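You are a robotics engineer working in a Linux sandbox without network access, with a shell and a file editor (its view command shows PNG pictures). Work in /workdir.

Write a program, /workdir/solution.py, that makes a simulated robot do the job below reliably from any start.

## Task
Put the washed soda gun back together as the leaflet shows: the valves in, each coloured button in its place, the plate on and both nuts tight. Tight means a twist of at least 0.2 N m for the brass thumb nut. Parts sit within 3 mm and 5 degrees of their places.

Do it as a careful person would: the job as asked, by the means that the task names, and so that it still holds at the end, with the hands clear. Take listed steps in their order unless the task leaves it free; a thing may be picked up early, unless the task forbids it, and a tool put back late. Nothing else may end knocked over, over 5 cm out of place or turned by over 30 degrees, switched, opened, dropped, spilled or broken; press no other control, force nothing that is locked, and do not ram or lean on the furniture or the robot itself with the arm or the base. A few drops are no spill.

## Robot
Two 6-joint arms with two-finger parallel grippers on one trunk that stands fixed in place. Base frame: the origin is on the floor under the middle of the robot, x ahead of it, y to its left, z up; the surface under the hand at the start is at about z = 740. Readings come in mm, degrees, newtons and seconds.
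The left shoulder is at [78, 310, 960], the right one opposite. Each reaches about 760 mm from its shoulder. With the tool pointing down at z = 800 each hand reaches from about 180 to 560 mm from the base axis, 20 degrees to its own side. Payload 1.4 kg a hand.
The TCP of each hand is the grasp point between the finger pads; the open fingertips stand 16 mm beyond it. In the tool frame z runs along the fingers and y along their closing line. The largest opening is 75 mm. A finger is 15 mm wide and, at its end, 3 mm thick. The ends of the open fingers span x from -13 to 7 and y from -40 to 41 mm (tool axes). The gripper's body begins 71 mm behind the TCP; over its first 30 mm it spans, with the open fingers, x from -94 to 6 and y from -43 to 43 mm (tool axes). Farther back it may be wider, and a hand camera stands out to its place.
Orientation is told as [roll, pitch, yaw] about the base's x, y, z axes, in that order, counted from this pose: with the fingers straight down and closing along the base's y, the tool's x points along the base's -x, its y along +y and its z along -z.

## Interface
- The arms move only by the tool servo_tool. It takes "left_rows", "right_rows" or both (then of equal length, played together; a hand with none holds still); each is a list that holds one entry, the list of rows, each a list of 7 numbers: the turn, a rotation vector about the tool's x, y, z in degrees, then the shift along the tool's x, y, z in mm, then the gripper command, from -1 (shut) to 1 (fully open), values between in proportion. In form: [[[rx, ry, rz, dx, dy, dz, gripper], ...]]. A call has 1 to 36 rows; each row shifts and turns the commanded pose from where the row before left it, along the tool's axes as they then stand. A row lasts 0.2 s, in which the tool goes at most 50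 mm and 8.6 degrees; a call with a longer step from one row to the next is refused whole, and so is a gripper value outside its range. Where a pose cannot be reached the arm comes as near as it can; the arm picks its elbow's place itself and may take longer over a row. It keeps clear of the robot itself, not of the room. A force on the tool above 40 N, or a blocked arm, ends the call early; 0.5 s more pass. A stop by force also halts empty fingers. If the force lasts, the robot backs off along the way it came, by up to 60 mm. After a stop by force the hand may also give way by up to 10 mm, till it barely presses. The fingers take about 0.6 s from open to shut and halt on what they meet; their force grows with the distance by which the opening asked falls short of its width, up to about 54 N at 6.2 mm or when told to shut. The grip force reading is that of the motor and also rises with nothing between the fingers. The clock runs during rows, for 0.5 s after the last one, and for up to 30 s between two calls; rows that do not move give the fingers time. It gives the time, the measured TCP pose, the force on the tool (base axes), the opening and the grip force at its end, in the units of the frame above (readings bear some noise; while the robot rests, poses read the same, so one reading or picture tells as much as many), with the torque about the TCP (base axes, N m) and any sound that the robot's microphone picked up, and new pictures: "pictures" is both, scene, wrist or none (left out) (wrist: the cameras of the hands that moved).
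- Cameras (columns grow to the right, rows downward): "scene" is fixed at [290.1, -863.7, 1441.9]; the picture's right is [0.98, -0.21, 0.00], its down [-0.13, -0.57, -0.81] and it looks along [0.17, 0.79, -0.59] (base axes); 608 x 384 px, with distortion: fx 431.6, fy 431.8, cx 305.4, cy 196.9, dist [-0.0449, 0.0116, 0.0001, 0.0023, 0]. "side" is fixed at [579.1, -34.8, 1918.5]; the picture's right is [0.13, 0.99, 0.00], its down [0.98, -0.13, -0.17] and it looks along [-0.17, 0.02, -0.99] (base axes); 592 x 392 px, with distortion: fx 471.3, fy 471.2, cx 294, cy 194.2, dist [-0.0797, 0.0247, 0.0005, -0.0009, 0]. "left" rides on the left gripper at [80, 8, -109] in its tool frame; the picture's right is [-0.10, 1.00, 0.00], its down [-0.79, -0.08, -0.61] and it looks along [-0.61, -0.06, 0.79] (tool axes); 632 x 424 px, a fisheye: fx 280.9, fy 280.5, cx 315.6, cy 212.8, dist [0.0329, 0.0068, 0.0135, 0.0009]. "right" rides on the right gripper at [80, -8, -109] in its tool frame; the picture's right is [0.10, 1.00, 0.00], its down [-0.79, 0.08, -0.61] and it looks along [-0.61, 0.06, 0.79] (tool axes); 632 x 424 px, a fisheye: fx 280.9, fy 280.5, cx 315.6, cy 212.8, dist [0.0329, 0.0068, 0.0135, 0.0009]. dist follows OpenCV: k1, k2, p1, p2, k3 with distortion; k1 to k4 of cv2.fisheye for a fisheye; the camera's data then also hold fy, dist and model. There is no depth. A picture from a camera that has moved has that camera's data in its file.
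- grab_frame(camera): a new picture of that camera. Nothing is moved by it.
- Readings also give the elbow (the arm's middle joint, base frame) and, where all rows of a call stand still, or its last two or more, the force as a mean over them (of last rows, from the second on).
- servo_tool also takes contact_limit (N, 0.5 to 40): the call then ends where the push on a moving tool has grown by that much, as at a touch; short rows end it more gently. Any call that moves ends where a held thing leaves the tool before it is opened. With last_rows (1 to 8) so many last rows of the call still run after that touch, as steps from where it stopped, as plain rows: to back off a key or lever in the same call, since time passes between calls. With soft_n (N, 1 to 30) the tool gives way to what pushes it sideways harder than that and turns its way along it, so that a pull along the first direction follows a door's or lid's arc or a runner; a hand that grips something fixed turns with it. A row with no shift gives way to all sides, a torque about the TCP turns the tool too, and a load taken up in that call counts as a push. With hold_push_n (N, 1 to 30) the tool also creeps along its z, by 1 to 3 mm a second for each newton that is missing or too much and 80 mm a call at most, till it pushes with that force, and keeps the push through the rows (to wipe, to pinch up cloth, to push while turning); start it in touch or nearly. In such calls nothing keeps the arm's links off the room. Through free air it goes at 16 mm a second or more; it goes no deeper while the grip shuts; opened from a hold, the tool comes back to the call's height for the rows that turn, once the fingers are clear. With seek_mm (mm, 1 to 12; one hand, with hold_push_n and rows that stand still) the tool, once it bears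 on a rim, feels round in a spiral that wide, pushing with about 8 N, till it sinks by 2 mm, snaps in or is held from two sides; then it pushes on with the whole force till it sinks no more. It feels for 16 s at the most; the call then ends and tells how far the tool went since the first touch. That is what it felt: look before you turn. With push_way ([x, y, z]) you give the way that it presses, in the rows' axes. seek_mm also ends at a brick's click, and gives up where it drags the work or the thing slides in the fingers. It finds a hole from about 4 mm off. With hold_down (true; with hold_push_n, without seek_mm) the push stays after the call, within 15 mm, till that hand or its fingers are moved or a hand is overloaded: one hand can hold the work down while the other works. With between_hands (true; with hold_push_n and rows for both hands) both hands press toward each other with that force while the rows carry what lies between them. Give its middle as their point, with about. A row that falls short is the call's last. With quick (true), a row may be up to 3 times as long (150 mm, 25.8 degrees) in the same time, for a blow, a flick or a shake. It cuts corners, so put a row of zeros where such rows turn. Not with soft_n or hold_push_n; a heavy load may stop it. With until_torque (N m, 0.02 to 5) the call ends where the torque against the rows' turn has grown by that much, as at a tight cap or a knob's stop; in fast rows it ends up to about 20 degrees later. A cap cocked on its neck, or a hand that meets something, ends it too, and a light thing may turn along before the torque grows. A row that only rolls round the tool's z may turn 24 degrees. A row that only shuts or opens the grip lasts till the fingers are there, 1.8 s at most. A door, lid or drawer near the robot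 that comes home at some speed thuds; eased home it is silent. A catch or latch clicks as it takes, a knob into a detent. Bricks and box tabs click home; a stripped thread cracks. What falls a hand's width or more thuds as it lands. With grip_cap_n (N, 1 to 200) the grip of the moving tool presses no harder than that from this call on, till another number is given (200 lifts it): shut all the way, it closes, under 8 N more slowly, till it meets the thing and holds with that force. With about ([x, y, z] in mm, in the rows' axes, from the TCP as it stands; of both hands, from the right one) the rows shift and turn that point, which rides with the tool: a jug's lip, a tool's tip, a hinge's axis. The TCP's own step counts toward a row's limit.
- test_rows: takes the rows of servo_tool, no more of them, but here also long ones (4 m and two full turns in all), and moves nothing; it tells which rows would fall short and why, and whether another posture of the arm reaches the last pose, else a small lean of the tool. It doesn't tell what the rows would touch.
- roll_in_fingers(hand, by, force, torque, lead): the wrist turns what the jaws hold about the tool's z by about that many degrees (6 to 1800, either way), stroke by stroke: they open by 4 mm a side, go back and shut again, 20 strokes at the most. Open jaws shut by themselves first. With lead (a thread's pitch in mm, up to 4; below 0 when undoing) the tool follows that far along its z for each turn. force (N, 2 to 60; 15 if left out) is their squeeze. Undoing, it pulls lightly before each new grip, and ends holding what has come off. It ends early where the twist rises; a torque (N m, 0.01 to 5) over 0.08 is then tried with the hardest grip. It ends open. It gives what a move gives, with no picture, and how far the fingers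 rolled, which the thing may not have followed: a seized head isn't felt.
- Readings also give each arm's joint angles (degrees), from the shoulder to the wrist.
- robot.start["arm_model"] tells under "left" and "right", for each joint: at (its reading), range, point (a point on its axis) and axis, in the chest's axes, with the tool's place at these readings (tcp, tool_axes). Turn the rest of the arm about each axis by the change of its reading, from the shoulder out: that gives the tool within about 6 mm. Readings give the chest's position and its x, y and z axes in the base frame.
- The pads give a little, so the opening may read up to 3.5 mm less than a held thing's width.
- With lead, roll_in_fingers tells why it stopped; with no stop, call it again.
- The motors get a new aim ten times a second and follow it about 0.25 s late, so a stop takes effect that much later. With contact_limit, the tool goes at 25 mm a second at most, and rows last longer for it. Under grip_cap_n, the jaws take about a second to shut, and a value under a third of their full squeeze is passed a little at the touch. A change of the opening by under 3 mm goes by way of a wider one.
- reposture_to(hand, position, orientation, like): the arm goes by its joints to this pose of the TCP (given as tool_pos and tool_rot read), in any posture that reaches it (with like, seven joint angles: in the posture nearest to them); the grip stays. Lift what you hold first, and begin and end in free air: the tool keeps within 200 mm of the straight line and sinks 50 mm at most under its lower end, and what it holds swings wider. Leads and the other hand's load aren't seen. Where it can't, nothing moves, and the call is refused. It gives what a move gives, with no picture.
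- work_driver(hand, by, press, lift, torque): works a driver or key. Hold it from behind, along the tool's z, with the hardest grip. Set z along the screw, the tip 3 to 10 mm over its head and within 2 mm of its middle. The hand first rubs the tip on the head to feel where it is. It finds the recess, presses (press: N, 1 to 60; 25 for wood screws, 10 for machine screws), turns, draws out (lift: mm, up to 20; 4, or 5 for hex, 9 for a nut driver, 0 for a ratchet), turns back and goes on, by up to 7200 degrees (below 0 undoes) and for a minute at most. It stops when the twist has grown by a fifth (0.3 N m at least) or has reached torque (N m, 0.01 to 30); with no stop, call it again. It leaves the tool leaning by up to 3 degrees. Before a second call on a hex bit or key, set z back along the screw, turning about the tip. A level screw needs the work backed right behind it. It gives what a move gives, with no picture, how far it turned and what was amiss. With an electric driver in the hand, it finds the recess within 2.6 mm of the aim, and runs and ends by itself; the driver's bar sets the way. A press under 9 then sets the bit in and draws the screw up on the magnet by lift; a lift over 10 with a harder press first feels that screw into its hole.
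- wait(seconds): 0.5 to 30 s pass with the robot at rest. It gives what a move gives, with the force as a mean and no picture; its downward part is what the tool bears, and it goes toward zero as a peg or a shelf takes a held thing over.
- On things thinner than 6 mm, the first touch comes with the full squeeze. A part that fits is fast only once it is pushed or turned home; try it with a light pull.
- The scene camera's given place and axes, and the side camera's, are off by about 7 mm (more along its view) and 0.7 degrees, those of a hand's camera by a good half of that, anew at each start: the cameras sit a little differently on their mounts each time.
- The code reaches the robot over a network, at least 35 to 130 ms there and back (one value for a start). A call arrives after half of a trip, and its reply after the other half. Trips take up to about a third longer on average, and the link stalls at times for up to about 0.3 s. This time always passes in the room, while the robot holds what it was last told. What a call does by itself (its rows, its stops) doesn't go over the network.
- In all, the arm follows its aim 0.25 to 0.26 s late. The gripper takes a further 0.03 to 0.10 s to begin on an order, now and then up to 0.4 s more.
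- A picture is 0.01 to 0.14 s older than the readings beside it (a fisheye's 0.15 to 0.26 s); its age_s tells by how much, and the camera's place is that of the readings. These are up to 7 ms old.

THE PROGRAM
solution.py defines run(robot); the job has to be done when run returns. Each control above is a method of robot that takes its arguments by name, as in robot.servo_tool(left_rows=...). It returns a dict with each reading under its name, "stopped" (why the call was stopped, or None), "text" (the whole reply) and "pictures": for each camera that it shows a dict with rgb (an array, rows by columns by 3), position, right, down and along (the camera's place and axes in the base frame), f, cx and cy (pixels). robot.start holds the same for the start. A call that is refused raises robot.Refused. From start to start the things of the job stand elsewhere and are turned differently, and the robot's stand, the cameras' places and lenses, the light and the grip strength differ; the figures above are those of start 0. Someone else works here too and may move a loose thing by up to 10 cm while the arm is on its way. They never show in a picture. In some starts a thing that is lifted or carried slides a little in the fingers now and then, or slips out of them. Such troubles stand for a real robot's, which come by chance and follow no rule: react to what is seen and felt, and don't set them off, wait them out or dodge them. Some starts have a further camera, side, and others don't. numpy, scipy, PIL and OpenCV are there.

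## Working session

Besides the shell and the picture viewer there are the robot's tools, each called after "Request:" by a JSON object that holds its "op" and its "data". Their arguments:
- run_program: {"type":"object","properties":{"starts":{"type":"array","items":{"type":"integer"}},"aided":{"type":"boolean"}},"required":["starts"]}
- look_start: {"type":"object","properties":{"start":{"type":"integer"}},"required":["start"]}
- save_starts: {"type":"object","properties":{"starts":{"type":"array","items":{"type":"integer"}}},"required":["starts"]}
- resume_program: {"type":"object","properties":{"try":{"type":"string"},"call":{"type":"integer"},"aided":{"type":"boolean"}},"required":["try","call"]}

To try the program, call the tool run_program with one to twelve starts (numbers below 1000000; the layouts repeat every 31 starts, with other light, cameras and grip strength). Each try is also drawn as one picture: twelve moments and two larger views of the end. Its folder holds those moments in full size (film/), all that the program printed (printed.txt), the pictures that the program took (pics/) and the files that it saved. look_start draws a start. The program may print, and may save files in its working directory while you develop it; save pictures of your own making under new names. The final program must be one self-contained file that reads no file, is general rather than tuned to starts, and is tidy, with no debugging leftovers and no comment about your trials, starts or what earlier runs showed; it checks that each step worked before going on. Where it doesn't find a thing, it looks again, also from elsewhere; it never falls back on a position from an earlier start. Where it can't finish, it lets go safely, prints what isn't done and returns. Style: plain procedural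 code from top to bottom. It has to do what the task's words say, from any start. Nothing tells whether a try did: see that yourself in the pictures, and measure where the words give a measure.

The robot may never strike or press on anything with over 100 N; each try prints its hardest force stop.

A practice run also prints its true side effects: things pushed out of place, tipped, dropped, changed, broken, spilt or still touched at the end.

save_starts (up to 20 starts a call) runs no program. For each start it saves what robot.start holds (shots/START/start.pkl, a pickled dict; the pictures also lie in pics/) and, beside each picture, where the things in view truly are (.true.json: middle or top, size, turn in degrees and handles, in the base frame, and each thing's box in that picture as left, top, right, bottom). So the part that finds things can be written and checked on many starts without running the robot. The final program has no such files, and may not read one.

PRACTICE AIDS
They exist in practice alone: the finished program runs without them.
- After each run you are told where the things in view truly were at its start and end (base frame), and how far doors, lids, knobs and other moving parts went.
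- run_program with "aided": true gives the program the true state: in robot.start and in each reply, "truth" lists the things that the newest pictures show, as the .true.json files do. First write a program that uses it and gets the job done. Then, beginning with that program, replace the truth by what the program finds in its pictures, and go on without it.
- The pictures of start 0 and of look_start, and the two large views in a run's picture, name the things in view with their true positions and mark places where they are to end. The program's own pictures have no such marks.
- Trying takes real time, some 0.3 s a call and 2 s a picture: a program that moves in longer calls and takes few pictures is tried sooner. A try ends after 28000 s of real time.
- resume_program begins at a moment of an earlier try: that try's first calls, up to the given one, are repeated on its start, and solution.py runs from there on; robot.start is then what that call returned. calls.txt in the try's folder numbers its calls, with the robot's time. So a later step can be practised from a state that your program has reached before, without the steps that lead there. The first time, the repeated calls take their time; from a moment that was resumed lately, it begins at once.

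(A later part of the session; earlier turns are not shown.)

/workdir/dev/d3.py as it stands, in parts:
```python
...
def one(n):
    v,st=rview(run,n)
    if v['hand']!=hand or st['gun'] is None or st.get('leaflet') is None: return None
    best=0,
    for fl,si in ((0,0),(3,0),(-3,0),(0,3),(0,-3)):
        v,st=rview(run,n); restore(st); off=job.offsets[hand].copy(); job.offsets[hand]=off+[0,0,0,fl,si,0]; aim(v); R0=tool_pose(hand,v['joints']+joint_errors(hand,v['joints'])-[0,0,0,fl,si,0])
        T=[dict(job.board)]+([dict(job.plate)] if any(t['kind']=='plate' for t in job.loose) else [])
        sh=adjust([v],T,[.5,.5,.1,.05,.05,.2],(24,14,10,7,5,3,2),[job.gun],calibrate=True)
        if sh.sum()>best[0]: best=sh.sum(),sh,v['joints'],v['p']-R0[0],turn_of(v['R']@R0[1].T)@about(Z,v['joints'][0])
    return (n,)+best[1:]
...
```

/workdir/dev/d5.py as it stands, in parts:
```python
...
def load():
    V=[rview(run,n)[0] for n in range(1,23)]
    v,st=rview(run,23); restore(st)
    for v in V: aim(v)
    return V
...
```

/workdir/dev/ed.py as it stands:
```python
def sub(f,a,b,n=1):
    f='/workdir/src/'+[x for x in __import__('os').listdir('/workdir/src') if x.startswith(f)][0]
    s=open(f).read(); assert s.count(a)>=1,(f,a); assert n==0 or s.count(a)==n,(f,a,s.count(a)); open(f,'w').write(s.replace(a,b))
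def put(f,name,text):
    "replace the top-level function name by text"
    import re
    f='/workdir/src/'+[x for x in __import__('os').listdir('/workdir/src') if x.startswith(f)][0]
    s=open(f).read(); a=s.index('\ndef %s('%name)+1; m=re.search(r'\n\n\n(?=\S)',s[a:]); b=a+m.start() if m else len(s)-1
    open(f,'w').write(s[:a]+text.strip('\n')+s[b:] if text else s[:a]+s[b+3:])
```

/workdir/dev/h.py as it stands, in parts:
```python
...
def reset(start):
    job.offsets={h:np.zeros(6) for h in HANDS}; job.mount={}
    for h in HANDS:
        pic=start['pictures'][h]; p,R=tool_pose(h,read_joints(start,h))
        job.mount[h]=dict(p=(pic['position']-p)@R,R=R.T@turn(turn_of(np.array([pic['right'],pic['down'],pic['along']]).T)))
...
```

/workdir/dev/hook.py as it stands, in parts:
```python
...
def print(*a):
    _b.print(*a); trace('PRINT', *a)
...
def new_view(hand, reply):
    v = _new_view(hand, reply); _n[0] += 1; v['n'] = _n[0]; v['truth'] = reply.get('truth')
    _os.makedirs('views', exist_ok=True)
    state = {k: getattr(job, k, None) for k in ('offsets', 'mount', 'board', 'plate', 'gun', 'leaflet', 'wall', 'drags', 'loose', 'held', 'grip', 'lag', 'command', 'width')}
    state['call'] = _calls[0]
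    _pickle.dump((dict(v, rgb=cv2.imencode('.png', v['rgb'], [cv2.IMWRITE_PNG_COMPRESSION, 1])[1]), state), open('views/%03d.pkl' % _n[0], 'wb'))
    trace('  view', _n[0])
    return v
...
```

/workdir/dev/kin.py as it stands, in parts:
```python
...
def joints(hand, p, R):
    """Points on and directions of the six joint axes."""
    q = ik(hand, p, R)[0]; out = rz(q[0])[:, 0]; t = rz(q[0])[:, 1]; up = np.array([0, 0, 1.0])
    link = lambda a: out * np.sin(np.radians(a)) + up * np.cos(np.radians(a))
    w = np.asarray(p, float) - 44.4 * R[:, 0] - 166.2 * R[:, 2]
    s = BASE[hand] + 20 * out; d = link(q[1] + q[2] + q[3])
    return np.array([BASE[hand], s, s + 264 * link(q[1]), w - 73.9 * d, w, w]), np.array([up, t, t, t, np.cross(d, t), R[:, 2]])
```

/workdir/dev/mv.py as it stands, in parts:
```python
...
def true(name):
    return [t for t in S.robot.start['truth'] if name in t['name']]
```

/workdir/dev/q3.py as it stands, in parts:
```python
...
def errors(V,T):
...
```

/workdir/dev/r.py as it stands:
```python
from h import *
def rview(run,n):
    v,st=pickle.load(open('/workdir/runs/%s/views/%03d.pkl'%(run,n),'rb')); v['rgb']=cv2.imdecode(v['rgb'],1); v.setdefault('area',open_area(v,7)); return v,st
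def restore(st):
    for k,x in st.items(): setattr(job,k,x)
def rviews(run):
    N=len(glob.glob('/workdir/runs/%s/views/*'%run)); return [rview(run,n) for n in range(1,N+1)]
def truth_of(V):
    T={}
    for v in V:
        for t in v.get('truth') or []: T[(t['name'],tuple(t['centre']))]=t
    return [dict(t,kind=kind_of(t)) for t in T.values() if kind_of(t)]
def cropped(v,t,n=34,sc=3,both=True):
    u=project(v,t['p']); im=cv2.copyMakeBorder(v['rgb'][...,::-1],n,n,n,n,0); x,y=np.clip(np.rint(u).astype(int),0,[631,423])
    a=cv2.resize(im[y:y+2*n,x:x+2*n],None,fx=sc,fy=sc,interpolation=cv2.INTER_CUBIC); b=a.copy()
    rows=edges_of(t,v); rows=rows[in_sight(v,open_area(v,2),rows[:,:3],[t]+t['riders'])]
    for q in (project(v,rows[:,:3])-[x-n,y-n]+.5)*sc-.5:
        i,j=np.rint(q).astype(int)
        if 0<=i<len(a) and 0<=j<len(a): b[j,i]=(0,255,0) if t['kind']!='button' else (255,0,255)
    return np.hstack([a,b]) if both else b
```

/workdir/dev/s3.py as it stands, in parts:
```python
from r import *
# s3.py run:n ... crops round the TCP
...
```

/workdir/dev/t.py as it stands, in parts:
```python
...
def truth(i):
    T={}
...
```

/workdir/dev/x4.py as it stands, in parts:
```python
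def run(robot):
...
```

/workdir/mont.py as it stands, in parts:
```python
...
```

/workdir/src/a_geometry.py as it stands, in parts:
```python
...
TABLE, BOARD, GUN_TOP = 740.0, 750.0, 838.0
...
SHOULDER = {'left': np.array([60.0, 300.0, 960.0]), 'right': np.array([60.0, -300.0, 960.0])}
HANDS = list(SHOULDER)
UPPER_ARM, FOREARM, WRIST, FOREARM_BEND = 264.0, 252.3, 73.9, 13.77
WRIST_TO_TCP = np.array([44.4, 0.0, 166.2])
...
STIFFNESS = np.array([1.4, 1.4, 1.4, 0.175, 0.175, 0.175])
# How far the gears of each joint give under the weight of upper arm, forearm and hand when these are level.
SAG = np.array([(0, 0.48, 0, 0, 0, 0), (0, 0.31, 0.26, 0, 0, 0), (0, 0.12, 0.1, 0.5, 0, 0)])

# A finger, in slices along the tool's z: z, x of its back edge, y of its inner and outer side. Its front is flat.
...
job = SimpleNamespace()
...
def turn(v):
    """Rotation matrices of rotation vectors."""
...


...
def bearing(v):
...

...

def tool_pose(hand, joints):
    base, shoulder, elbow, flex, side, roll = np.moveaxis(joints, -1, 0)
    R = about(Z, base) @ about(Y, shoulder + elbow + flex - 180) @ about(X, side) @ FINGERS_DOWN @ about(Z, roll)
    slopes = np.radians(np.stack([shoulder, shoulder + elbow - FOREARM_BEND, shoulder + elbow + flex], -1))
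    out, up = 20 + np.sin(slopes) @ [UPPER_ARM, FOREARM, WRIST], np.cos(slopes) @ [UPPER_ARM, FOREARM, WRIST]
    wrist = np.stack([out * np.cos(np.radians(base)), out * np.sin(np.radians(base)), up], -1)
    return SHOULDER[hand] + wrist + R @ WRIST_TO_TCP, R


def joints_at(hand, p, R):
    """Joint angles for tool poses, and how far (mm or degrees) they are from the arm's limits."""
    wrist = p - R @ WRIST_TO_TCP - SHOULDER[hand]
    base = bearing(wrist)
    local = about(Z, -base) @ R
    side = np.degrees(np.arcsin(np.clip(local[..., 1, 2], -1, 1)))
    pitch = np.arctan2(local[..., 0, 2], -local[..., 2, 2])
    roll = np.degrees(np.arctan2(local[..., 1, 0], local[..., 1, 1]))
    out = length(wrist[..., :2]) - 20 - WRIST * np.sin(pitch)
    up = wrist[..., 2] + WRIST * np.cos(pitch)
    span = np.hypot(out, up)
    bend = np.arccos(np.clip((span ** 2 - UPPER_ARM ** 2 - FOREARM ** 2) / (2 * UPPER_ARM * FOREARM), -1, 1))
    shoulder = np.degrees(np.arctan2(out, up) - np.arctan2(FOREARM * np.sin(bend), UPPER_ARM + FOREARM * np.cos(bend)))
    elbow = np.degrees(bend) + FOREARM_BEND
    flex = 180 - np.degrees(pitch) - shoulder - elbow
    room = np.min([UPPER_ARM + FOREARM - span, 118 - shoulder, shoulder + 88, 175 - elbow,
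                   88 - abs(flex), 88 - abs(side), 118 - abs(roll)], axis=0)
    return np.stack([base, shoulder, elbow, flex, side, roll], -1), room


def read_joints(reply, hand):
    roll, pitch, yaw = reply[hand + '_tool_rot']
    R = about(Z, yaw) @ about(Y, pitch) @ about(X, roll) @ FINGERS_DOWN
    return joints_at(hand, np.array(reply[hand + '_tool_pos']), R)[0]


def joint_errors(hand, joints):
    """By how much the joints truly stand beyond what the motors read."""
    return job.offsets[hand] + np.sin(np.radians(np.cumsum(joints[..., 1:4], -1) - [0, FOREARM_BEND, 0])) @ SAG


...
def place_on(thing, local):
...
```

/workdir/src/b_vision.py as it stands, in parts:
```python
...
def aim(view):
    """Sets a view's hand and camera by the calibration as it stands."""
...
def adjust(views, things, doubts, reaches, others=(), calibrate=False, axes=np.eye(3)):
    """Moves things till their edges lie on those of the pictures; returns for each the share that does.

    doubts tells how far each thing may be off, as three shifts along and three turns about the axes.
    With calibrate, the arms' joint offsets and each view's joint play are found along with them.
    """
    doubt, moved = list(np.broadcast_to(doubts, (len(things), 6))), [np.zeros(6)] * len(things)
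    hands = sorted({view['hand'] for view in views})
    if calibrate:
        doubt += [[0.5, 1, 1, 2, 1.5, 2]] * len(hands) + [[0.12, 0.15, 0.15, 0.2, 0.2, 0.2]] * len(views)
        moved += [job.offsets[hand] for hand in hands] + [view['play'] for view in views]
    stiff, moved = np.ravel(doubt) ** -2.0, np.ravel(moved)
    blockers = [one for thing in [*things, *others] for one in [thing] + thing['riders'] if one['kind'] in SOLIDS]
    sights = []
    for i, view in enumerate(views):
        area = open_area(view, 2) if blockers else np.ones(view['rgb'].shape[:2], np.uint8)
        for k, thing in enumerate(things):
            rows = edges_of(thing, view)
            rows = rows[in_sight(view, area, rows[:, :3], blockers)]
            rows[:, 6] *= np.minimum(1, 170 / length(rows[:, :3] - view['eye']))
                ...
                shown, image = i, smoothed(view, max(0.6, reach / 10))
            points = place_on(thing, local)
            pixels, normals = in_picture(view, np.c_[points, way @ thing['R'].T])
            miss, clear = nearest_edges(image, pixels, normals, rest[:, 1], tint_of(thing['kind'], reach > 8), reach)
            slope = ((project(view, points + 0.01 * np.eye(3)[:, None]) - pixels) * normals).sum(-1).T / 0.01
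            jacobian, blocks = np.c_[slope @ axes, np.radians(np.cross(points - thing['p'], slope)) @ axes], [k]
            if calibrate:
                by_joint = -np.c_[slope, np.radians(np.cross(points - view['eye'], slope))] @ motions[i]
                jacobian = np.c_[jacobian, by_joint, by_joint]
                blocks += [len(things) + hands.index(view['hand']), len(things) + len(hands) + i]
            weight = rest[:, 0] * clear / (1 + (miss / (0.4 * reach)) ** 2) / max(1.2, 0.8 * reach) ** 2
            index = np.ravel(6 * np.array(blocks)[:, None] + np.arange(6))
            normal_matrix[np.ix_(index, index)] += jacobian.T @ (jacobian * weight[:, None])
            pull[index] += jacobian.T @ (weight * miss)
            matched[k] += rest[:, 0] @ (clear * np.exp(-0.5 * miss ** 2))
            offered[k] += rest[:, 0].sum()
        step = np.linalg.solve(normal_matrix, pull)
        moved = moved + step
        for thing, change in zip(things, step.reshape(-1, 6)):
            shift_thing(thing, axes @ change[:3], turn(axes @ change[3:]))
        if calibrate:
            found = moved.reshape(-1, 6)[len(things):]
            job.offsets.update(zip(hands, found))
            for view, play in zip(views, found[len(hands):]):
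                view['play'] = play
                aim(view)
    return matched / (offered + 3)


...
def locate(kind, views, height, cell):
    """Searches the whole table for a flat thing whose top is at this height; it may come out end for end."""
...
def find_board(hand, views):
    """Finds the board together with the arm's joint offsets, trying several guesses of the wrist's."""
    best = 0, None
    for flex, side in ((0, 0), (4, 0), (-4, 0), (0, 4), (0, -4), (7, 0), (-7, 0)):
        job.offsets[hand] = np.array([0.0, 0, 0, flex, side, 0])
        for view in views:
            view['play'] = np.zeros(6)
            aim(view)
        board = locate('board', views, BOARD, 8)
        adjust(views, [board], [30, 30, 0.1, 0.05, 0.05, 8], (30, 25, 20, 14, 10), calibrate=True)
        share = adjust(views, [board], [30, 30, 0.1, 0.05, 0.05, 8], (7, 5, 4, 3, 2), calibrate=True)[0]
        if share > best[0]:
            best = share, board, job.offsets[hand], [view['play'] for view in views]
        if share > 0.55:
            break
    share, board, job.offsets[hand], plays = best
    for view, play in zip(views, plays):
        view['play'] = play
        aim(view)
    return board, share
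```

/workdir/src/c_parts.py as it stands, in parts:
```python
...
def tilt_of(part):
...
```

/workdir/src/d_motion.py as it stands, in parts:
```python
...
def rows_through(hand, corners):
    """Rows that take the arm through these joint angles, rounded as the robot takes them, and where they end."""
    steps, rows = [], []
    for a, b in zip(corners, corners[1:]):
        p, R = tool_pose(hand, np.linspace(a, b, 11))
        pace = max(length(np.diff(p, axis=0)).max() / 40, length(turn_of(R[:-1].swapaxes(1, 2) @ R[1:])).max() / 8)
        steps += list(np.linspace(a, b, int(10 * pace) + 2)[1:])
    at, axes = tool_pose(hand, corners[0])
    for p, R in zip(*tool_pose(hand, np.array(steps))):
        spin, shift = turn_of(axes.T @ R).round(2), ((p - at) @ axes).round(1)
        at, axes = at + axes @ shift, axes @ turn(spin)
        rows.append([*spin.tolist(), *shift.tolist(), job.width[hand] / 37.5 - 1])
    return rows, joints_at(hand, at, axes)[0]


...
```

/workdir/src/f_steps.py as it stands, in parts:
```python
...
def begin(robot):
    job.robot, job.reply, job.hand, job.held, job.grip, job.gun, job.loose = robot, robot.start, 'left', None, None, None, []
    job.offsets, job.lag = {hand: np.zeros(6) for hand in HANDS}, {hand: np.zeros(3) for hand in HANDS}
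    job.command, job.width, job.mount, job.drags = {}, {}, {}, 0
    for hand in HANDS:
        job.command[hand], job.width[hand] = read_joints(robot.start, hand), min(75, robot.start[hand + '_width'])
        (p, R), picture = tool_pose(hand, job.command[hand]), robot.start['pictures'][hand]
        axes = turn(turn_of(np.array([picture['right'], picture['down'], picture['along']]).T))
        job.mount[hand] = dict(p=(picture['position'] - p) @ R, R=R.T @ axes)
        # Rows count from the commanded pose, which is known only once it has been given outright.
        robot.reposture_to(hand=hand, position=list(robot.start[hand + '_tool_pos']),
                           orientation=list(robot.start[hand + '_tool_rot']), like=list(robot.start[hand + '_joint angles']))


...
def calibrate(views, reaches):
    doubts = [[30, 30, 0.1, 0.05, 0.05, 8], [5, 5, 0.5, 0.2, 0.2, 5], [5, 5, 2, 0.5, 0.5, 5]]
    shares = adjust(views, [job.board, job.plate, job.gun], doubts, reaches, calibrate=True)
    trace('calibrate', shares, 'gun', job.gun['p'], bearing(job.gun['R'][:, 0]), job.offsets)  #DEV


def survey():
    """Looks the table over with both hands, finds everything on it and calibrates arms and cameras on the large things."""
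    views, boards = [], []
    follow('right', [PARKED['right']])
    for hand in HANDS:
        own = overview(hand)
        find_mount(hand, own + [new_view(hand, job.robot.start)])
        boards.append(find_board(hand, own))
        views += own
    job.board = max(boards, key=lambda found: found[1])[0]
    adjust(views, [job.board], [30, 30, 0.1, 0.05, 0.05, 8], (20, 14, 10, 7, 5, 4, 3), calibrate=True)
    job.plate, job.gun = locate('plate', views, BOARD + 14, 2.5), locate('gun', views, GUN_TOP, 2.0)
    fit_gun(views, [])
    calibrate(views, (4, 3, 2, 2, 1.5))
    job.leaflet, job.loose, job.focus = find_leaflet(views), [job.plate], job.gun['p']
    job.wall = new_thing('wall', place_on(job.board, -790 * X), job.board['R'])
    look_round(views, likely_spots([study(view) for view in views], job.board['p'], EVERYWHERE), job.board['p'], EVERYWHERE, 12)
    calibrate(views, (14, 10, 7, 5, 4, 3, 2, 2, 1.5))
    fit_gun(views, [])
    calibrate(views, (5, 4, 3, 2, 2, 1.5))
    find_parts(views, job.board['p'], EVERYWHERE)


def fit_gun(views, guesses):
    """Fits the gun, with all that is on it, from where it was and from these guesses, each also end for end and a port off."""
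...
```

```bash
cd /workdir; python - <<'E'
import sys; sys.path.insert(0,'dev')
from ed import *
sub('a','''# How far the gears of each joint give under the weight of upper arm, forearm and hand when these are level.
SAG = np.array([(0, 0.48, 0, 0, 0, 0), (0, 0.31, 0.26, 0, 0, 0), (0, 0.12, 0.1, 0.5, 0, 0)])
''','''# How far the gears of each joint give when upper arm, forearm and hand are level, and when the hand points sideways.
SAG = np.array([(0, 0.3, 0, 0, 0, 0), (0, 0.27, 0.06, 0, 0, 0), (0, 0.1, 0, 0.58, 0, 0), (0, 0, 0, 0, -0.85, 0)])
# How a shoulder usually stands off its place, as shift and turn, and how much that and the joints' offsets vary.
STANCE = np.array([0, 0, -2.3, 0, -0.8, 0])
ARM_DOUBT = [[0.4, 0.15, 0.25, 2.2, 1.5, 2.2], [9, 2.5, 1.5, 0.1, 0.22, 0.01]]
''')
sub('a','def tool_pose(hand, joints):\n','def arm_pose(joints):\n    """The tool\'s place and axes as seen from the shoulder."""\n')
sub('a','return SHOULDER[hand] + wrist + R @ WRIST_TO_TCP, R','return wrist + R @ WRIST_TO_TCP, R')
sub('a','''def joints_at(hand, p, R):
    """Joint angles for tool poses, and how far (mm or degrees) they are from the arm's limits."""
    wrist = p - R @ WRIST_TO_TCP - SHOULDER[hand]
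''','''def arm_joints(p, R):
    """Joint angles for tool poses seen from the shoulder, and how far (mm or degrees) they are from the arm's limits."""
    wrist = p - R @ WRIST_TO_TCP
''')
sub('a','''def read_joints(reply, hand):''','''def shoulder_of(hand):
    stance = STANCE + job.errors[hand][1]
    return SHOULDER[hand] + stance[:3], turn(stance[3:])


def tool_pose(hand, joints):
    (place, axes), (p, R) = shoulder_of(hand), arm_pose(joints)
    return place + p @ axes.T, axes @ R


def joints_at(hand, p, R):
    place, axes = shoulder_of(hand)
    return arm_joints((p - place) @ axes, axes.T @ R)


def read_joints(reply, hand):''')
sub('a',"return joints_at(hand, np.array(reply[hand + '_tool_pos']), R)[0]","return arm_joints(reply[hand + '_tool_pos'] - SHOULDER[hand], R)[0]")
sub('a',"    return job.offsets[hand] + np.sin(np.radians(np.cumsum(joints[..., 1:4], -1) - [0, FOREARM_BEND, 0])) @ SAG",
"""    slopes = np.concatenate([np.cumsum(joints[..., 1:4], -1) - [0, FOREARM_BEND, 0], joints[..., 4:5]], -1)
    return job.errors[hand][0] + np.sin(np.radians(slopes)) @ SAG""")
sub('b',"With calibrate, the arms' joint offsets and each view's joint play are found along with them.","With calibrate, the arms' errors and each view's joint play are found along with them.")
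sub('b','''        doubt += [[0.5, 1, 1, 2, 1.5, 2]] * len(hands) + [[0.12, 0.15, 0.15, 0.2, 0.2, 0.2]] * len(views)
        moved += [job.offsets[hand] for hand in hands] + [view['play'] for view in views]
''','''        doubt += ARM_DOUBT * len(hands) + [[0.1, 0.1, 0.1, 0.15, 0.15, 0.15]] * len(views)
        moved += [row for hand in hands for row in job.errors[hand]] + [view['play'] for view in views]
''')
sub('b','''                jacobian = np.c_[jacobian, by_joint, by_joint]
                blocks += [len(things) + hands.index(view['hand']), len(things) + len(hands) + i]
''','''                by_stance = -np.c_[slope, np.radians(np.cross(points - SHOULDER[view['hand']], slope))]
                jacobian, arm = np.c_[jacobian, by_joint, by_stance, by_joint], len(things) + 2 * hands.index(view['hand'])
                blocks += [arm, arm + 1, len(things) + 2 * len(hands) + i]
''')
sub('b','''            job.offsets.update(zip(hands, found))
            for view, play in zip(views, found[len(hands):]):
''','''            job.errors.update(zip(hands, found[:2 * len(hands)].reshape(-1, 2, 6)))
            for view, play in zip(views, found[2 * len(hands):]):
''')
sub('b','''"""Finds the board together with the arm's joint offsets, trying several guesses of the wrist's."""''','''"""Finds the board together with the arm's errors, trying several guesses of the wrist's."""''')
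sub('b',"job.offsets[hand] = np.array([0.0, 0, 0, flex, side, 0])","job.errors[hand] = np.array([[0, 0, 0, flex, side, 0], np.zeros(6)])")
sub('b',"job.offsets[hand]","job.errors[hand]",0)
sub('d',"p, R = tool_pose(hand, np.linspace(a, b, 11))","p, R = arm_pose(np.linspace(a, b, 11))")
sub('d',"at, axes = tool_pose(hand, corners[0])","at, axes = arm_pose(corners[0])")
sub('d',"zip(*tool_pose(hand, np.array(steps)))","zip(*arm_pose(np.array(steps)))")
sub('d',"return rows, joints_at(hand, at, axes)[0]","return rows, arm_joints(at, axes)[0]")
sub('f',"job.offsets, job.lag = {hand: np.zeros(6) for hand in HANDS}","job.errors, job.lag = {hand: np.zeros((2, 6)) for hand in HANDS}")
sub('f',"(p, R), picture = tool_pose(hand, job.command[hand]), robot","(p, R), picture = arm_pose(job.command[hand]), robot")
sub('f',"dict(p=(picture['position'] - p) @ R,","dict(p=(picture['position'] - SHOULDER[hand] - p) @ R,")
sub('f',"[5, 5, 0.5, 0.2, 0.2, 5], [5, 5, 2, 0.5, 0.5, 5]]","[5, 5, 0.5, 0.2, 0.2, 5], [5, 5, 3, 2, 2, 5]]")
sub('f',"job.offsets)  #DEV","*[e.ravel() for e in job.errors.values()])  #DEV")
sub('f','''    job.board = max(boards, key=lambda found: found[1])[0]
''','''    job.board = max(boards, key=lambda found: found[1])[0]
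    for hand, (board, _) in zip(HANDS, boards):
        job.errors[hand][1, 0] += np.clip(job.board['p'][0] - board['p'][0], -30, 30)
    for view in views:
        aim(view)
''')
E
sed -i "s/'offsets', 'mount'/'errors', 'mount'/" dev/hook.py; sed -i "s/job.offsets={h:np.zeros(6) for h in HANDS}/job.errors={h:np.zeros((2,6)) for h in HANDS}/; s/p,R=tool_pose(h,read_joints(start,h))/p,R=arm_pose(read_joints(start,h)); p=p+SHOULDER[h]/" dev/h.py; grep -n offsets src/*.py
cat > dev/d7.py <<'E'
from r import *
from multiprocessing import Pool
def one(run):
    V=[rview(run,n)[0] for n in range(1,23)]; st=rview(run,23)[1]; job.mount=st['mount']; job.errors={h:np.zeros((2,6)) for h in HANDS}
    for v in V: v['play']=np.zeros(6); aim(v)
    own={h:[v for v in V[:10] if v['hand']==h and v['n'] not in (5,10)] for h in HANDS}; views=own['left']+own['right']
    boards=[find_board(h,own[h]) for h in HANDS]; job.board=max(boards,key=lambda f:f[1])[0]
    for hand,(board,_) in zip(HANDS,boards): job.errors[hand][1,0]+=np.clip(job.board['p'][0]-board['p'][0],-30,30)
    for v in views: aim(v)
    adjust(views,[job.board],[30,30,0.1,0.05,0.05,8],(20,14,10,7,5,4,3),calibrate=True)
    job.plate,job.gun=locate('plate',views,BOARD+14,2.5),locate('gun',views,GUN_TOP,2.0); fit_gun(views,[]); calibrate(views,(4,3,2,2,1.5))
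    e1={h:job.errors[h].copy() for h in HANDS}
    for v in V[10:]: aim(v)
    pre=[adjust([v],[dict(job.board)],[.01]*6,(2,),[job.gun])[0] for v in V[10:]]
    views+=V[10:]; calibrate(views,(14,10,7,5,4,3,2,2,1.5)); fit_gun(views,[]); calibrate(views,(5,4,3,2,2,1.5))
    sh=adjust(views,[job.board,job.plate,job.gun],[.01]*6,(1.5,))
    np.set_printoptions(precision=1)
    T=V[2]['truth']+V[3]['truth']+V[7]['truth']; tp=[t for t in T if 'plate' in t['name']][0]; tg=[t for t in T if 'body' in t['name']][0]
    pickle.dump((job.errors,job.board,job.plate,job.gun,[v['play'] for v in views]),open('/tmp/cal_%s.pkl'%run,'wb'))
    return '%s %s pre %.2f/%.2f playsd %s plate %s %.1f gun %s %.1f tilt %.1f/%s\n     L %s R %s'%(run[9:],(sh*100).round(),np.mean(pre),np.min(pre),np.array([v['play'] for v in views]).std(0)*10,job.plate['p']-tp['centre'],(bearing(job.plate['R'][:,0])-tp['yaw']+90)%180-90,
        place_on(job.gun,[26,0,-33])-tg['centre'],(bearing(job.gun['R'][:,0])-tg['yaw']+90)%180-90,tilt_of(job.gun),tg['tilt'],job.errors['left'].ravel()[:11],job.errors['right'].ravel()[:11])
for r in Pool(2).imap(one,['026_start%d'%s for s in (23,0,3,6,7,9,10,12,19,24,25,30)]): print(r)
E
cd dev; time python d7.py
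```

```text
src/a_geometry.py:27:# How a shoulder usually stands off its place, as shift and turn, and how much that and the joints' offsets vary.
23 [70. 70. 41.] pre 0.23/0.11 playsd [0.4 0.4 0.3 0.6 0.7 0.5] plate [-10.7   1.9   0.8] -0.1 gun [-9.5 -0.4  0.1] 0.1 tilt 5.0/4
     L [  0.1  -0.    0.1   0.2   0.1   0.5 -10.1   1.6   3.1  -0.   -0. ] R [-0.3  0.1  0.4  5.   1.1  0.4 11.4 -1.8 -0.8 -0.1 -0.2]
0 [74. 79. 58.] pre 0.34/0.12 playsd [0.6 0.3 0.4 0.7 1.  0.3] plate [ 5.4 -1.2  0.7] -0.2 gun [5.2 0.2 1.2] -0.1 tilt 0.2/0
     L [ 0.2 -0.   0.1 -0.3 -0.3  0.   3.9 -0.3  2.  -0.  -0.1] R [-0.1 -0.   0.  -2.4  0.1 -3.1 -4.3  0.3  3.6  0.  -0.1]
3 [68. 76. 52.] pre 0.20/0.00 playsd [0.6 0.5 0.4 0.8 0.9 0.6] plate [5.1 1.9 0.6] -0.1 gun [4.4 2.4 1.3] -0.1 tilt 0.8/0
     L [ 0.2  0.1  0.2 -1.2 -0.3  1.9 -1.   0.6  2.5 -0.  -0.4] R [-0.2 -0.  -0.  -1.   1.1 -0.1  0.2 -0.6  1.8 -0.  -0.1]
6 [66. 78. 54.] pre 0.20/0.00 playsd [0.7 0.5 0.4 0.7 0.9 0.7] plate [-6.  -2.1  0.5] -0.1 gun [-5.2 -3.4  0.5] -0.1 tilt 0.8/1
     L [ 0.   0.1  0.1  3.7 -0.9  1.4  8.3  0.7  0.2  0.1 -0.1] R [ 0.1 -0.   0.2 -0.7 -0.6 -3.2 -8.6 -0.7  2.5 -0.  -0.2]
7 [69. 70. 43.] pre 0.23/0.00 playsd [0.6 0.4 0.4 0.8 0.9 0.7] plate [11.9  2.2  0.2] -0.4 gun [10.6  1.6  0.9] -0.4 tilt 1.3/1
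     L [ 0.5  0.  -0.1 -1.1 -1.   0.7  4.9  2.4  1.5  0.  -0.3] R [-0.4 -0.  -0.2 -3.8  0.7  4.6 -6.5 -2.4  3.6  0.  -0.2]
9 [64. 74. 49.] pre 0.18/0.07 playsd [0.5 0.3 0.4 0.7 1.  0.7] plate [-0.6  1.7  0.9] 0.1 gun [0.6 2.2 0.8] -0.0 tilt 4.2/4
     L [ 0.3 -0.1  0.3  0.3  0.1 -1.1  0.9  1.   1.8 -0.  -0.3] R [-0.2 -0.   0.2 -0.2  1.2  0.3 -0.1 -1.1  2.4 -0.  -0.2]
10 [72. 82. 63.] pre 0.23/0.00 playsd [0.6 0.4 0.4 0.6 0.8 0.6] plate [-0.9  3.8  0.8] 0.2 gun [-1.3  5.   1. ] 0.6 tilt 0.6/1
     L [-0.2 -0.1 -0.   0.3  1.3  1.4 -1.   0.4  1.8 -0.1 -0. ] R [ 0.1  0.  -0.   0.4  0.1  3.   1.8 -0.4  0.9  0.  -0.2]
12 [70. 75. 42.] pre 0.23/0.08 playsd [0.7 0.2 0.3 0.7 0.9 0.4] plate [-1.2 -3.2  0.4] -0.5 gun [-2.8 -5.7  1.3] -0.7 tilt 3.3/3
     L [-0.  -0.   0.1 -0.  -1.1  0.3 -1.   0.6  1.8  0.  -0.2] R [-0.   0.   0.1  1.6 -1.6  0.9  2.4 -0.7  1.5  0.  -0.3]
19 [66. 77. 48.] pre 0.21/0.00 playsd [0.4 0.3 0.3 0.6 0.8 0.5] plate [-15.7  -0.1   0.8] -0.2 gun [-16.3  -1.8   0.2] -0.3 tilt 1.8/1
     L [-0.1  0.1  0.2  4.5  0.7  0.1  2.8  0.3  0.  -0.  -0.2] R [ 0.1  0.   0.3  3.1 -0.3 -0.5 -2.4 -0.3  1.1  0.  -0.2]
24 [71. 79. 45.] pre 0.37/0.09 playsd [0.5 0.3 0.3 0.6 0.5 0.4] plate [-10.7  -1.6   0.6] -0.3 gun [-11.6  -3.5   0.5] 0.0 tilt 1.1/1
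     L [-0.   0.   0.1  4.4 -0.  -0.2  7.4 -0.6 -0.6  0.1 -0.1] R [ 0.2  0.  -0.2  1.8 -1.2 -1.7 -7.   0.6  0.7 -0.  -0.1]
25 [66. 75. 52.] pre 0.34/0.00 playsd [0.5 0.5 0.4 0.6 0.9 0.3] plate [0.2 5.5 0.9] 0.4 gun [0.8 6.7 0.3] 0.4 tilt 1.1/1
     L [-0.2 -0.1 -0.2 -0.7  2.1  4.  -5.5 -1.9  1.8 -0.  -0. ] R [ 0.  -0.   0.2  0.3  0.4  1.5  5.1  1.9  1.7  0.  -0.2]
30 [72. 79. 46.] pre 0.33/0.06 playsd [0.5 0.3 0.3 0.7 0.7 0.4] plate [ 7.9 -0.4  0.7] -0.0 gun [ 9.4 -0.8  0.5] 0.3 tilt 1.1/1
     L [ 0.1 -0.   0.  -1.3 -0.4  0.5  1.6  1.1  2.3 -0.  -0.2] R [-0.1 -0.  -0.2 -2.1 -0.2  1.1 -1.7 -1.1  2.1 -0.  -0.2]
real	1m7.920s
user	2m11.774s
sys	0m1.156s
```

```bash
cd /workdir; sed -i 's/^STANCE = .*/STANCE = np.array([0, 0, -0.5, 0, -0.95, 0])/' src/a_*.py; W=210 ./lg 026_start3 225 330 | grep -v "lower miss" | head -50; W=210 ./lg 026_start3 593 665 | grep -v "lower miss\|spot" | head -40
```

```text
v34 225/120 look round [631.04 125.42 765.96] 0.14 ('left', (190.0408123446293))
v34 225/123 spot False [373. 30. 750.] 3 button [387. 43. 749.] 0 0.2
v34 225/123 spot False [373. 48. 750.] 3 button [387. 43. 749.] 0 0.2
v34 225/123 spot False [547. 225. 760.] 2 button [552. 234. 759.] 0 0.24
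v34 225/123 spot False [544. 291. 778.] 3 valve [556. 289. 781.] 0 0.24
v34 225/123 spot False [544. 249. 778.] 3 valve [556. 245. 781.] 0 0.24
v34 225/124 spot False [544. 330. 778.] 3 valve [556. 332. 781.] 0 0.21
v34 225/124 spot False [700. 98. 750.] 3 valve [695. 105. 753.] 0 0.33
v34 225/124 spot False [685. 83. 750.] 3 valve [699. 100. 753.] 0 0.31
v34 225/124 spot False [703. -103. 750.] 2 valve [705. -108. 753.] 0 0.23
v34 225/125 spot False [682. 122. 750.] 3 valve [681. 120. 763.] 0 0.03
v34 225/125 spot False [469. -162. 760.] 3 button [481. -160. 759.] 0 0.26
v34 225/125 spot False [538. -66. 760.] 3 valve [540. -64. 772.] 0 0.11
v34 225/126 spot False [550. 117. 767.] 3 valve [556. 130. 771.] 0 -0.17
v34 225/128 spot True [373. 30. 750.] 3 button [387. 43. 749.] 0 0.2
v34 225/128 spot True [373. 48. 750.] 3 button [387. 43. 749.] 0 0.2
v34 225/129 spot True [547. 225. 760.] 2 valve [537. 216. 756.] 84 0.3
v34 225/129 spot True [544. 291. 778.] 3 valve [556. 289. 781.] 0 0.24
v34 225/130 spot True [544. 249. 778.] 3 valve [556. 245. 781.] 0 0.24
v34 225/131 spot True [544. 330. 778.] 3 valve [556. 332. 781.] 0 0.21
v34 225/132 spot True [586. 173. 767.] 3 valve [583. 170. 760.] 62 0.11
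v34 225/132 spot True [700. 98. 750.] 3 valve [695. 105. 753.] 0 0.33
v34 225/133 spot True [685. 83. 750.] 3 valve [699. 100. 753.] 0 0.31
v34 225/133 spot True [703. -103. 750.] 2 valve [705. -108. 753.] 0 0.23
v34 225/134 spot True [628. 185. 760.] 3 valve [620. 179. 762.] 84 0.07
v34 225/134 spot True [631. 125. 766.] 2 valve [633. 129. 756.] 84 0.11
v34 225/134 spot True [589. -13. 767.] 3 valve [590. -10. 763.] 84 0.06
v34 225/135 spot True [622. 116. 766.] 2 valve [630. 128. 756.] 84 0.12
v34 225/136 spot True [682. 122. 750.] 3 valve [682. 121. 750.] 62 0.21
v34 225/137 spot True [469. -162. 760.] 3 button [481. -160. 759.] 0 0.26
v34 225/137 spot True [472. 132. 760.] 2 valve [473. 144. 756.] 84 0.15
v34 225/139 spot True [538. -66. 760.] 3 valve [540. -66. 762.] 121 0.15
v34 225/139 spot True [667. 137. 760.] 3 valve [674. 129. 753.] 35 0.12
v34 225/139 spot True [418. 156. 760.] 2 valve [426. 162. 756.] 84 0.23
v34 225/141 spot True [550. 117. 767.] 3 valve [553. 128. 763.] 35 -0.09
v34 225/141 FOUND valve [695.48 105.31 753.45] tilt 0.0 143.85 0.33 [0.02 0.03 -0.02]
v34 225/145 spot False [580. 33. 849.] 3 valve [587. 30. 853.] 0 0.09
v34 225/146 spot False [559. 15. 849.] 3 valve [560. 1. 853.] 0 0.11
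v34 225/146 spot False [568. -33. 841.] 3 valve [570. -35. 771.] 0 -0.07
v34 225/148 spot True [592. 62. 849.] 3 valve [582. 57. 845.] 84 0.02
v34 225/149 spot True [592. 86. 849.] 3 valve [594. 89. 848.] 63 -0.11
v34 225/150 spot True [568. 66. 849.] 3 valve [571. 71. 844.] 84 0.1
v34 225/151 spot True [565. 120. 849.] 3 valve [568. 112. 844.] 84 0.06
v34 225/153 spot True [580. 33. 849.] 3 valve [587. 30. 853.] 0 0.09
v34 225/155 spot True [565. 90. 849.] 3 valve [570. 75. 845.] 84 0.04
v34 225/156 spot True [559. 15. 849.] 3 valve [560. 1. 853.] 0 0.11
v34 225/157 spot True [598. 137. 849.] 3 valve [595. 149. 848.] 65 -0.08
v34 225/158 spot True [610. -22. 841.] 3 valve [606. -34. 762.] 84 -0.18
v34 225/158 spot True [577. -24. 849.] 3 valve [575. -25. 845.] 85 0.1
v34 225/163 spot True [568. -33. 841.] 3 valve [576. -42. 844.] 84 0.08
v92 593/231 look round [595.06 146.46 768.42] 0.04 ('left', (227.2491640253752))
v92 593/239 FOUND button [374.09 34.55 758.59] tilt 0.01 -4.28 0.61 [0.23 1.48 -0.07]
v92 593/241 gun cost 73.68 barred 2 options 51
v92 593/241 drag 47.42 1 [-120.21 -120.21 0.] to [498.16 -47.14 838.] -122.12 blockers 3
v92 593/242 RELAY nut [485.96 -156.71 760.85] 0.01 left 319.32 40.0
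v93 608/242 sight nut [491.8 -167.55 761.2] moved [5.84 -10.85 0.35] tilt 0.02 0.75 reverse 0.26 ('brass ', [481.0, -161.0, 761.0], 'tilt', 0, 'yaw', -69.0)
v94 614/242 sight nut [495.72 -173.81 761.81] moved [3.92 -6.26 0.61] tilt 0.03 0.55 reverse 0.04 ('brass ', [481.0, -161.0, 761.0], 'tilt', 0, 'yaw', -69.0)
v94 614/242 take miss [2.68 -6.46 -0.85]
v95 617/242 sight nut [495.32 -173.32 762.44] moved [-0.41 0.49 0.62] tilt 0.05 0.61 reverse 0.06 ('brass ', [481.0, -161.0, 761.0], 'tilt', 0, 'yaw', -69.0)
v95 617/242 take miss [-1.45 0.64 -1.64]
v95 619/242 PRINT valve 1: the fingers did not shut on the thing as they should
v97 628/244 fit gun [0.85 0.31 0.37 0.69 0.29 0.4 0.83 0.31 0.36 0.67 0.32 0.35] [589. 84.11 840.93] -90.86 ('soda g', [585.0, 53.0, 805.0], 'tilt', 0, 'yaw', -90.0)
v98 633/245 board moved [0.26 0.85 -0.01] [-0.01 0. 0.28] 0.6 3
v99 640/245 look round [493.68 -171.63 760.] 1.0 ('right', (189.00989475616836))
v100 642/245 look round [444.64 -243.38 760.2] 0.12 ('right', (182.73503535199794))
v101 644/246 look round [534.8 -93.48 759.98] 0.12 ('right', (186.75816444030954))
v102 646/246 look round [493.68 -171.63 760.] 0.05 ('right', (182.68776092791862))
v102 646/247 FOUND nut [480. -153.03 760.84] tilt 0.01 74.23 0.75 [0.25 0.95 -0.42]
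v102 646/248 gun cost 73.79 barred 2 options 52
v102 646/248 drag 47.27 1 [-120.21 -120.21 0.] to [498.82 -44.99 838.] -122.19 blockers 3
v102 646/249 RELAY button [416.05 -53.24 758.41] 0.0 left 310.75 20.0
v103 658/250 sight button [416.59 -58.01 758.51] moved [0.54 -4.76 0.1] tilt 0.0 0.53 reverse 0.22 ('brown ', [411.0, -54.0, 758.0], 'tilt', 0, 'yaw', 137.0)
v104 661/250 sight button [417.02 -59.93 758.76] moved [0.42 -1.92 0.25] tilt 0.0 0.67 reverse 0.26 ('brown ', [411.0, -54.0, 758.0], 'tilt', 0, 'yaw', 137.0)
v104 661/250 take miss [0.17 -1.93 0.06]
v104 663/250 PRINT valve 1: the fingers did not shut on the thing as they should
```

```bash
cd /workdir; W=210 ./lg 026_start3 225 330 | grep -v "lower miss\|spot" | tail -28;  W=230 ./lg 026_start3 608 620 XXX | tail -12; W=230 ./lg 026_start3 658 664 XXX | tail -8; python - <<'E'
import json
for t in json.load(open('/workdir/shots/3/pics/000_scene.true.json')) if False else []: pass
E
ls shots/3 shots/3/pics; cd dev; python -c "
import t
for x in t.truth(3): print(x['name'],x['centre'],x.get('tilt'),x.get('yaw'))"
```

```text
v34 225/120 look round [631.04 125.42 765.96] 0.14 ('left', (190.0408123446293))
v34 225/141 FOUND valve [695.48 105.31 753.45] tilt 0.0 143.85 0.33 [0.02 0.03 -0.02]
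v34 225/167 gun cost 74.56 barred 2 options 75
v34 225/167 drag 30.29 1 [-207.85 -120. 0.] to [425.63 -59.07 838.] -139.28 blockers 5
v34 225/167 RELAY button [438.18 -161.55 758.39] 0.01 left -47.08 35.0
v35 259/168 sight button [440.55 -170.37 758.61] moved [2.37 -8.82 0.22] tilt 0.0 0.78 reverse 0.4 ('green ', [434.0, -165.0, 758.0], 'tilt', 0, 'yaw', -39.0)
v36 262/168 sight button [443.47 -175.86 758.94] moved [2.92 -5.49 0.33] tilt 0.0 0.62 reverse 0.46 ('green ', [434.0, -165.0, 758.0], 'tilt', 0, 'yaw', -39.0)
v36 262/168 take miss [4.55 -4.98 -0.95]
v37 268/168 sight button [443.53 -175.43 759.22] moved [0.06 0.44 0.28] tilt 0.0 0.55 reverse 0.39 ('green ', [434.0, -165.0, 758.0], 'tilt', 0, 'yaw', -39.0)
v37 268/168 take miss [0.49 0.34 -0.8]
v38 272/168 held scores 0.51 0.52 1.37 10.0
v38 272/168 held [4.35 -0.39 15.65] axis [-0.57 -0. -0.82] moved [-0.73 -0.39 -0.51] 0 at [442.64 -175.53 793.29] ('green ', [433.0, -166.0, 792.0], 'tilt', 0, 'yaw', -38.0)
v38 272/168 set down 0.44 [460. 360. 758.44] 0.07
v40 286/169 sight button [448.86 359.68 758.17] moved [-9.96 0.48 -0.26] tilt 0.01 0.75 reverse 0.35 ('green ', [443.0, 357.0, 758.0], 'tilt', 0, 'yaw', 9.0)
v40 286/171 RELAY button [339.29 -157.36 747.92] 179.82 right 61.57 50.0
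v41 296/172 sight button [343.31 -154.35 748.01] moved [4.01 3.01 0.08] tilt 179.82 0.71 reverse 0.48 ('red gu', [335.0, -162.0, 748.0], 'tilt', 180, 'yaw', -75.0)
v42 304/172 sight button [345.97 -149.65 748.31] moved [2.66 4.7 0.31] tilt 179.82 0.49 reverse 0.39 ('red gu', [335.0, -162.0, 748.0], 'tilt', 180, 'yaw', -75.0)
v42 304/172 take miss [4. 4.13 0.78]
v43 308/172 sight button [344.36 -153.83 748.55] moved [-1.61 -4.18 0.23] tilt 179.81 0.48 reverse 0.39 ('red gu', [335.0, -162.0, 748.0], 'tilt', 180, 'yaw', -75.0)
v43 308/173 take miss [-1.13 -4.39 0.79]
v44 311/173 sight button [345.01 -152.48 748.59] moved [0.65 1.35 0.04] tilt 179.81 0.48 reverse 0.35 ('red gu', [335.0, -162.0, 748.0], 'tilt', 180, 'yaw', -75.0)
v44 311/173 take miss [0.84 2.53 0.64]
v45 315/173 held scores 0.43 0.51 2.52 10.0
v45 315/173 held [6.85 0.4 19.89] axis [0.76 0. 0.65] moved [0.18 0.4 -0.11] 0 at [348.07 -152.42 786.06] ('red gu', [338.0, -161.0, 786.0], 'tilt', 179, 'yaw', -75.0)
v45 315/173 set down 52.91 [400. -320. 749.79] 95.44
v47 328/173 sight button [394.45 -303.48 749.71] moved [-4.89 14.91 -0.01] tilt 95.16 0.24 reverse 0.33 ('red gu', [392.0, -301.0, 748.0], 'tilt', 180, 'yaw', 135.0)
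v47 328/173 PRINT valve 1: a button is not as it was
v93 614/242 . 140 l 2 [488.2 -163.2 778.5] off [0.4 0.2 0.4] F [-0.9, 0.5, 0.6] Mz -0.01 w 37.0 
v94 614/242 sight nut [495.72 -173.81 761.81] moved [3.92 -6.26 0.61] tilt 0.03 0.55 reverse 0.04 ('brass ', [481.0, -161.0, 761.0], 'tilt', 0, 'yaw', -69.0)
v94 614/242 take miss [2.68 -6.46 -0.85]
v94 616/242 . 141 l 9 [490.8 -169.6 777.7] off [3.2 -1.5 9.8] F [1.7, -1.6, 1.1] Mz 0.02 w 37.0 
v94 616/242 lower miss [0.05 -0.04 0.03] had [0.9 1.68 -1.24]
v94 617/242 . 142 l 2 [491.9 -169.8 780.] off [1.1 -0.2 2.3] F [-3.2, 3.1, -0.2] Mz 0.02 w 37.0 
v95 617/242 sight nut [495.32 -173.32 762.44] moved [-0.41 0.49 0.62] tilt 0.05 0.61 reverse 0.06 ('brass ', [481.0, -161.0, 761.0], 'tilt', 0, 'yaw', -69.0)
v95 617/242 take miss [-1.45 0.64 -1.64]
v95 618/242 . 143 l 1 [492.2 -171.5 780.3] off [1.8 -1.3 2.6] F [1.3, -1.0, -0.5] Mz -0.02 w 37.0 
v95 619/242 . 144 l 2 [493.7 -171.6 780.7] off [3.3 -1.5 3.] F [-0.4, -0.9, -0.1] Mz 0.02 w 0.1 
v95 619/242 PRINT valve 1: the fingers did not shut on the thing as they should
v95 620/242 . 145 l 2 [492.6 -170.8 780.4] off [2.2 -0.7 2.7] F [-0.1, -0.6, -0.3] Mz -0.02 w 11.6 
v103 660/250 . 157 l 9 [415.2 -56.6 774.2] off [3.5 -2.5 8.] F [0.9, -0.6, 1.1] Mz -0.02 w 29.1 
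v103 660/250 lower miss [-0.16 0.4 0.11] had [0.92 1.67 -1.23]
v103 661/250 . 158 l 2 [415.3 -56.2 774.5] off [0.1 0.4 0.3] F [-1.1, 1.6, 0.2] Mz 0.01 w 29.1 
v104 661/250 sight button [417.02 -59.93 758.76] moved [0.42 -1.92 0.25] tilt 0.0 0.67 reverse 0.26 ('brown ', [411.0, -54.0, 758.0], 'tilt', 0, 'yaw', 137.0)
v104 661/250 take miss [0.17 -1.93 0.06]
v104 662/250 . 159 l 1 [415.1 -57.8 774.8] off [0.9 -0.3 0.6] F [-0.4, 0.3, 1.1] Mz -0.02 w 29.1 
v104 663/250 . 160 l 2 [416. -58.6 775.2] off [1.8 -1.1 1.] F [-1.1, -0.2, 0.4] Mz -0.02 w 0.0 
v104 663/250 PRINT valve 1: the fingers did not shut on the thing as they should
shots/3:
pics
start.pkl

shots/3/pics:
000_left.json
000_left.png
000_left.true.json
000_right.json
000_right.png
000_right.true.json
000_scene.json
000_scene.png
000_scene.true.json
000_side.json
000_side.png
000_side.true.json
blue gun button [596.0, -327.0, 748.0] 0 78.0
brass thumb nut [481.0, -161.0, 761.0] 0 -69.0
brass thumb nut [542.0, -335.0, 751.0] 0 -83.0
brown gun button [411.0, -54.0, 758.0] 0 137.0
button plate [450.0, 205.0, 761.0] 0 -90.0
green gun button [434.0, -165.0, 758.0] 0 -39.0
gun valve [405.0, 112.0, 763.0] 0 16.0
gun valve [481.0, 47.0, 763.0] 0 97.0
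gun valve [515.0, 138.0, 763.0] 0 -122.0
gun valve [534.0, 212.0, 763.0] 0 91.0
gun valve [658.0, 397.0, 753.0] 0 82.0
gun valve [694.0, 98.0, 753.0] 0 -158.0
orange gun button [619.0, -302.0, 749.0] 95 -4.0
red gun button [335.0, -162.0, 748.0] 180 -75.0
soda gun body [585.0, 53.0, 805.0] 0 -90.0
yellow gun button [371.0, 37.0, 758.0] 0 -174.0
```

```bash
cd /workdir; W=230 ./lg 026_start3 311 329 XXX | tail -14; cd dev; cat >> r.py <<'E'
_restore=restore
def restore(st):
    _restore(st)
    if 'offsets' in st: job.errors={h:np.array([st['offsets'][h]+[0,.6,.2,0,0,0],-STANCE]) for h in HANDS}
E
rm -f ../v/a.png; python s3.py 026_start3:{41,44,45,46,47}
```

```text
v44 312/173 . 66 r 1 [340.3 -162.3 766.6] off [0.6 0.2 0.2] F [0.0, -0.2, 0.2] Mz -0.01 w 32.6 
v44 313/173 . 67 r 2 [340.3 -162.4 766.6] off [0.6 0.1 0.2] F [0.4, -0.5, -0.2] Mz 0.04 w 19.8 
v44 315/173 . 68 r 6 [343. -162.1 804.1] off [-2.6 -0.9 -3.9] F [-0.7, -0.6, -2.0] Mz 0.02 w 19.8 
v45 315/173 held scores 0.43 0.51 2.52 10.0
v45 315/173 held [6.85 0.4 19.89] axis [0.76 0. 0.65] moved [0.18 0.4 -0.11] 0 at [348.07 -152.42 786.06] ('red gu', [338.0, -161.0, 786.0], 'tilt', 179, 'yaw', -75.0)
v45 315/173 set down 52.91 [400. -320. 749.79] 95.44
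v45 321/173 . 69 r 25 [403.8 -336.4 810.3] off [1.2 0.5 3.2] F [-0.9, 0.4, 0.8] Mz 0.0 w 19.8 
v46 323/173 . 70 r 9 [402.4 -334.5 771.1] off [1.9 1.3 4.1] F [-0.7, 0.3, 0.7] Mz -0.02 w 19.8 
v46 323/173 lower miss [0.17 -2.33 -0.96] had [1.95 1.23 1.89]
v46 326/173 . 71 r 9 [401.9 -335.3 759.2] off [1.5 1.3 4.] F [0.1, 0.6, 0.3] Mz -0.02 w 19.8 
v46 326/173 . 72 r 2 [402.1 -335.2 759.] off [0.2 0.1 -0.2] F [0.5, -0.2, 0.5] Mz 0.01 w 34.6 
v46 328/173 . 73 r 6 [402. -334.7 794.] off [-0.5 0.6 -5.6] F [1.1, 0.1, -0.5] Mz 0.01 w 34.6 
v47 328/173 sight button [394.45 -303.48 749.71] moved [-4.89 14.91 -0.01] tilt 95.16 0.24 reverse 0.33 ('red gu', [392.0, -301.0, 748.0], 'tilt', 180, 'yaw', 135.0)
v47 328/173 PRINT valve 1: a button is not as it was
```

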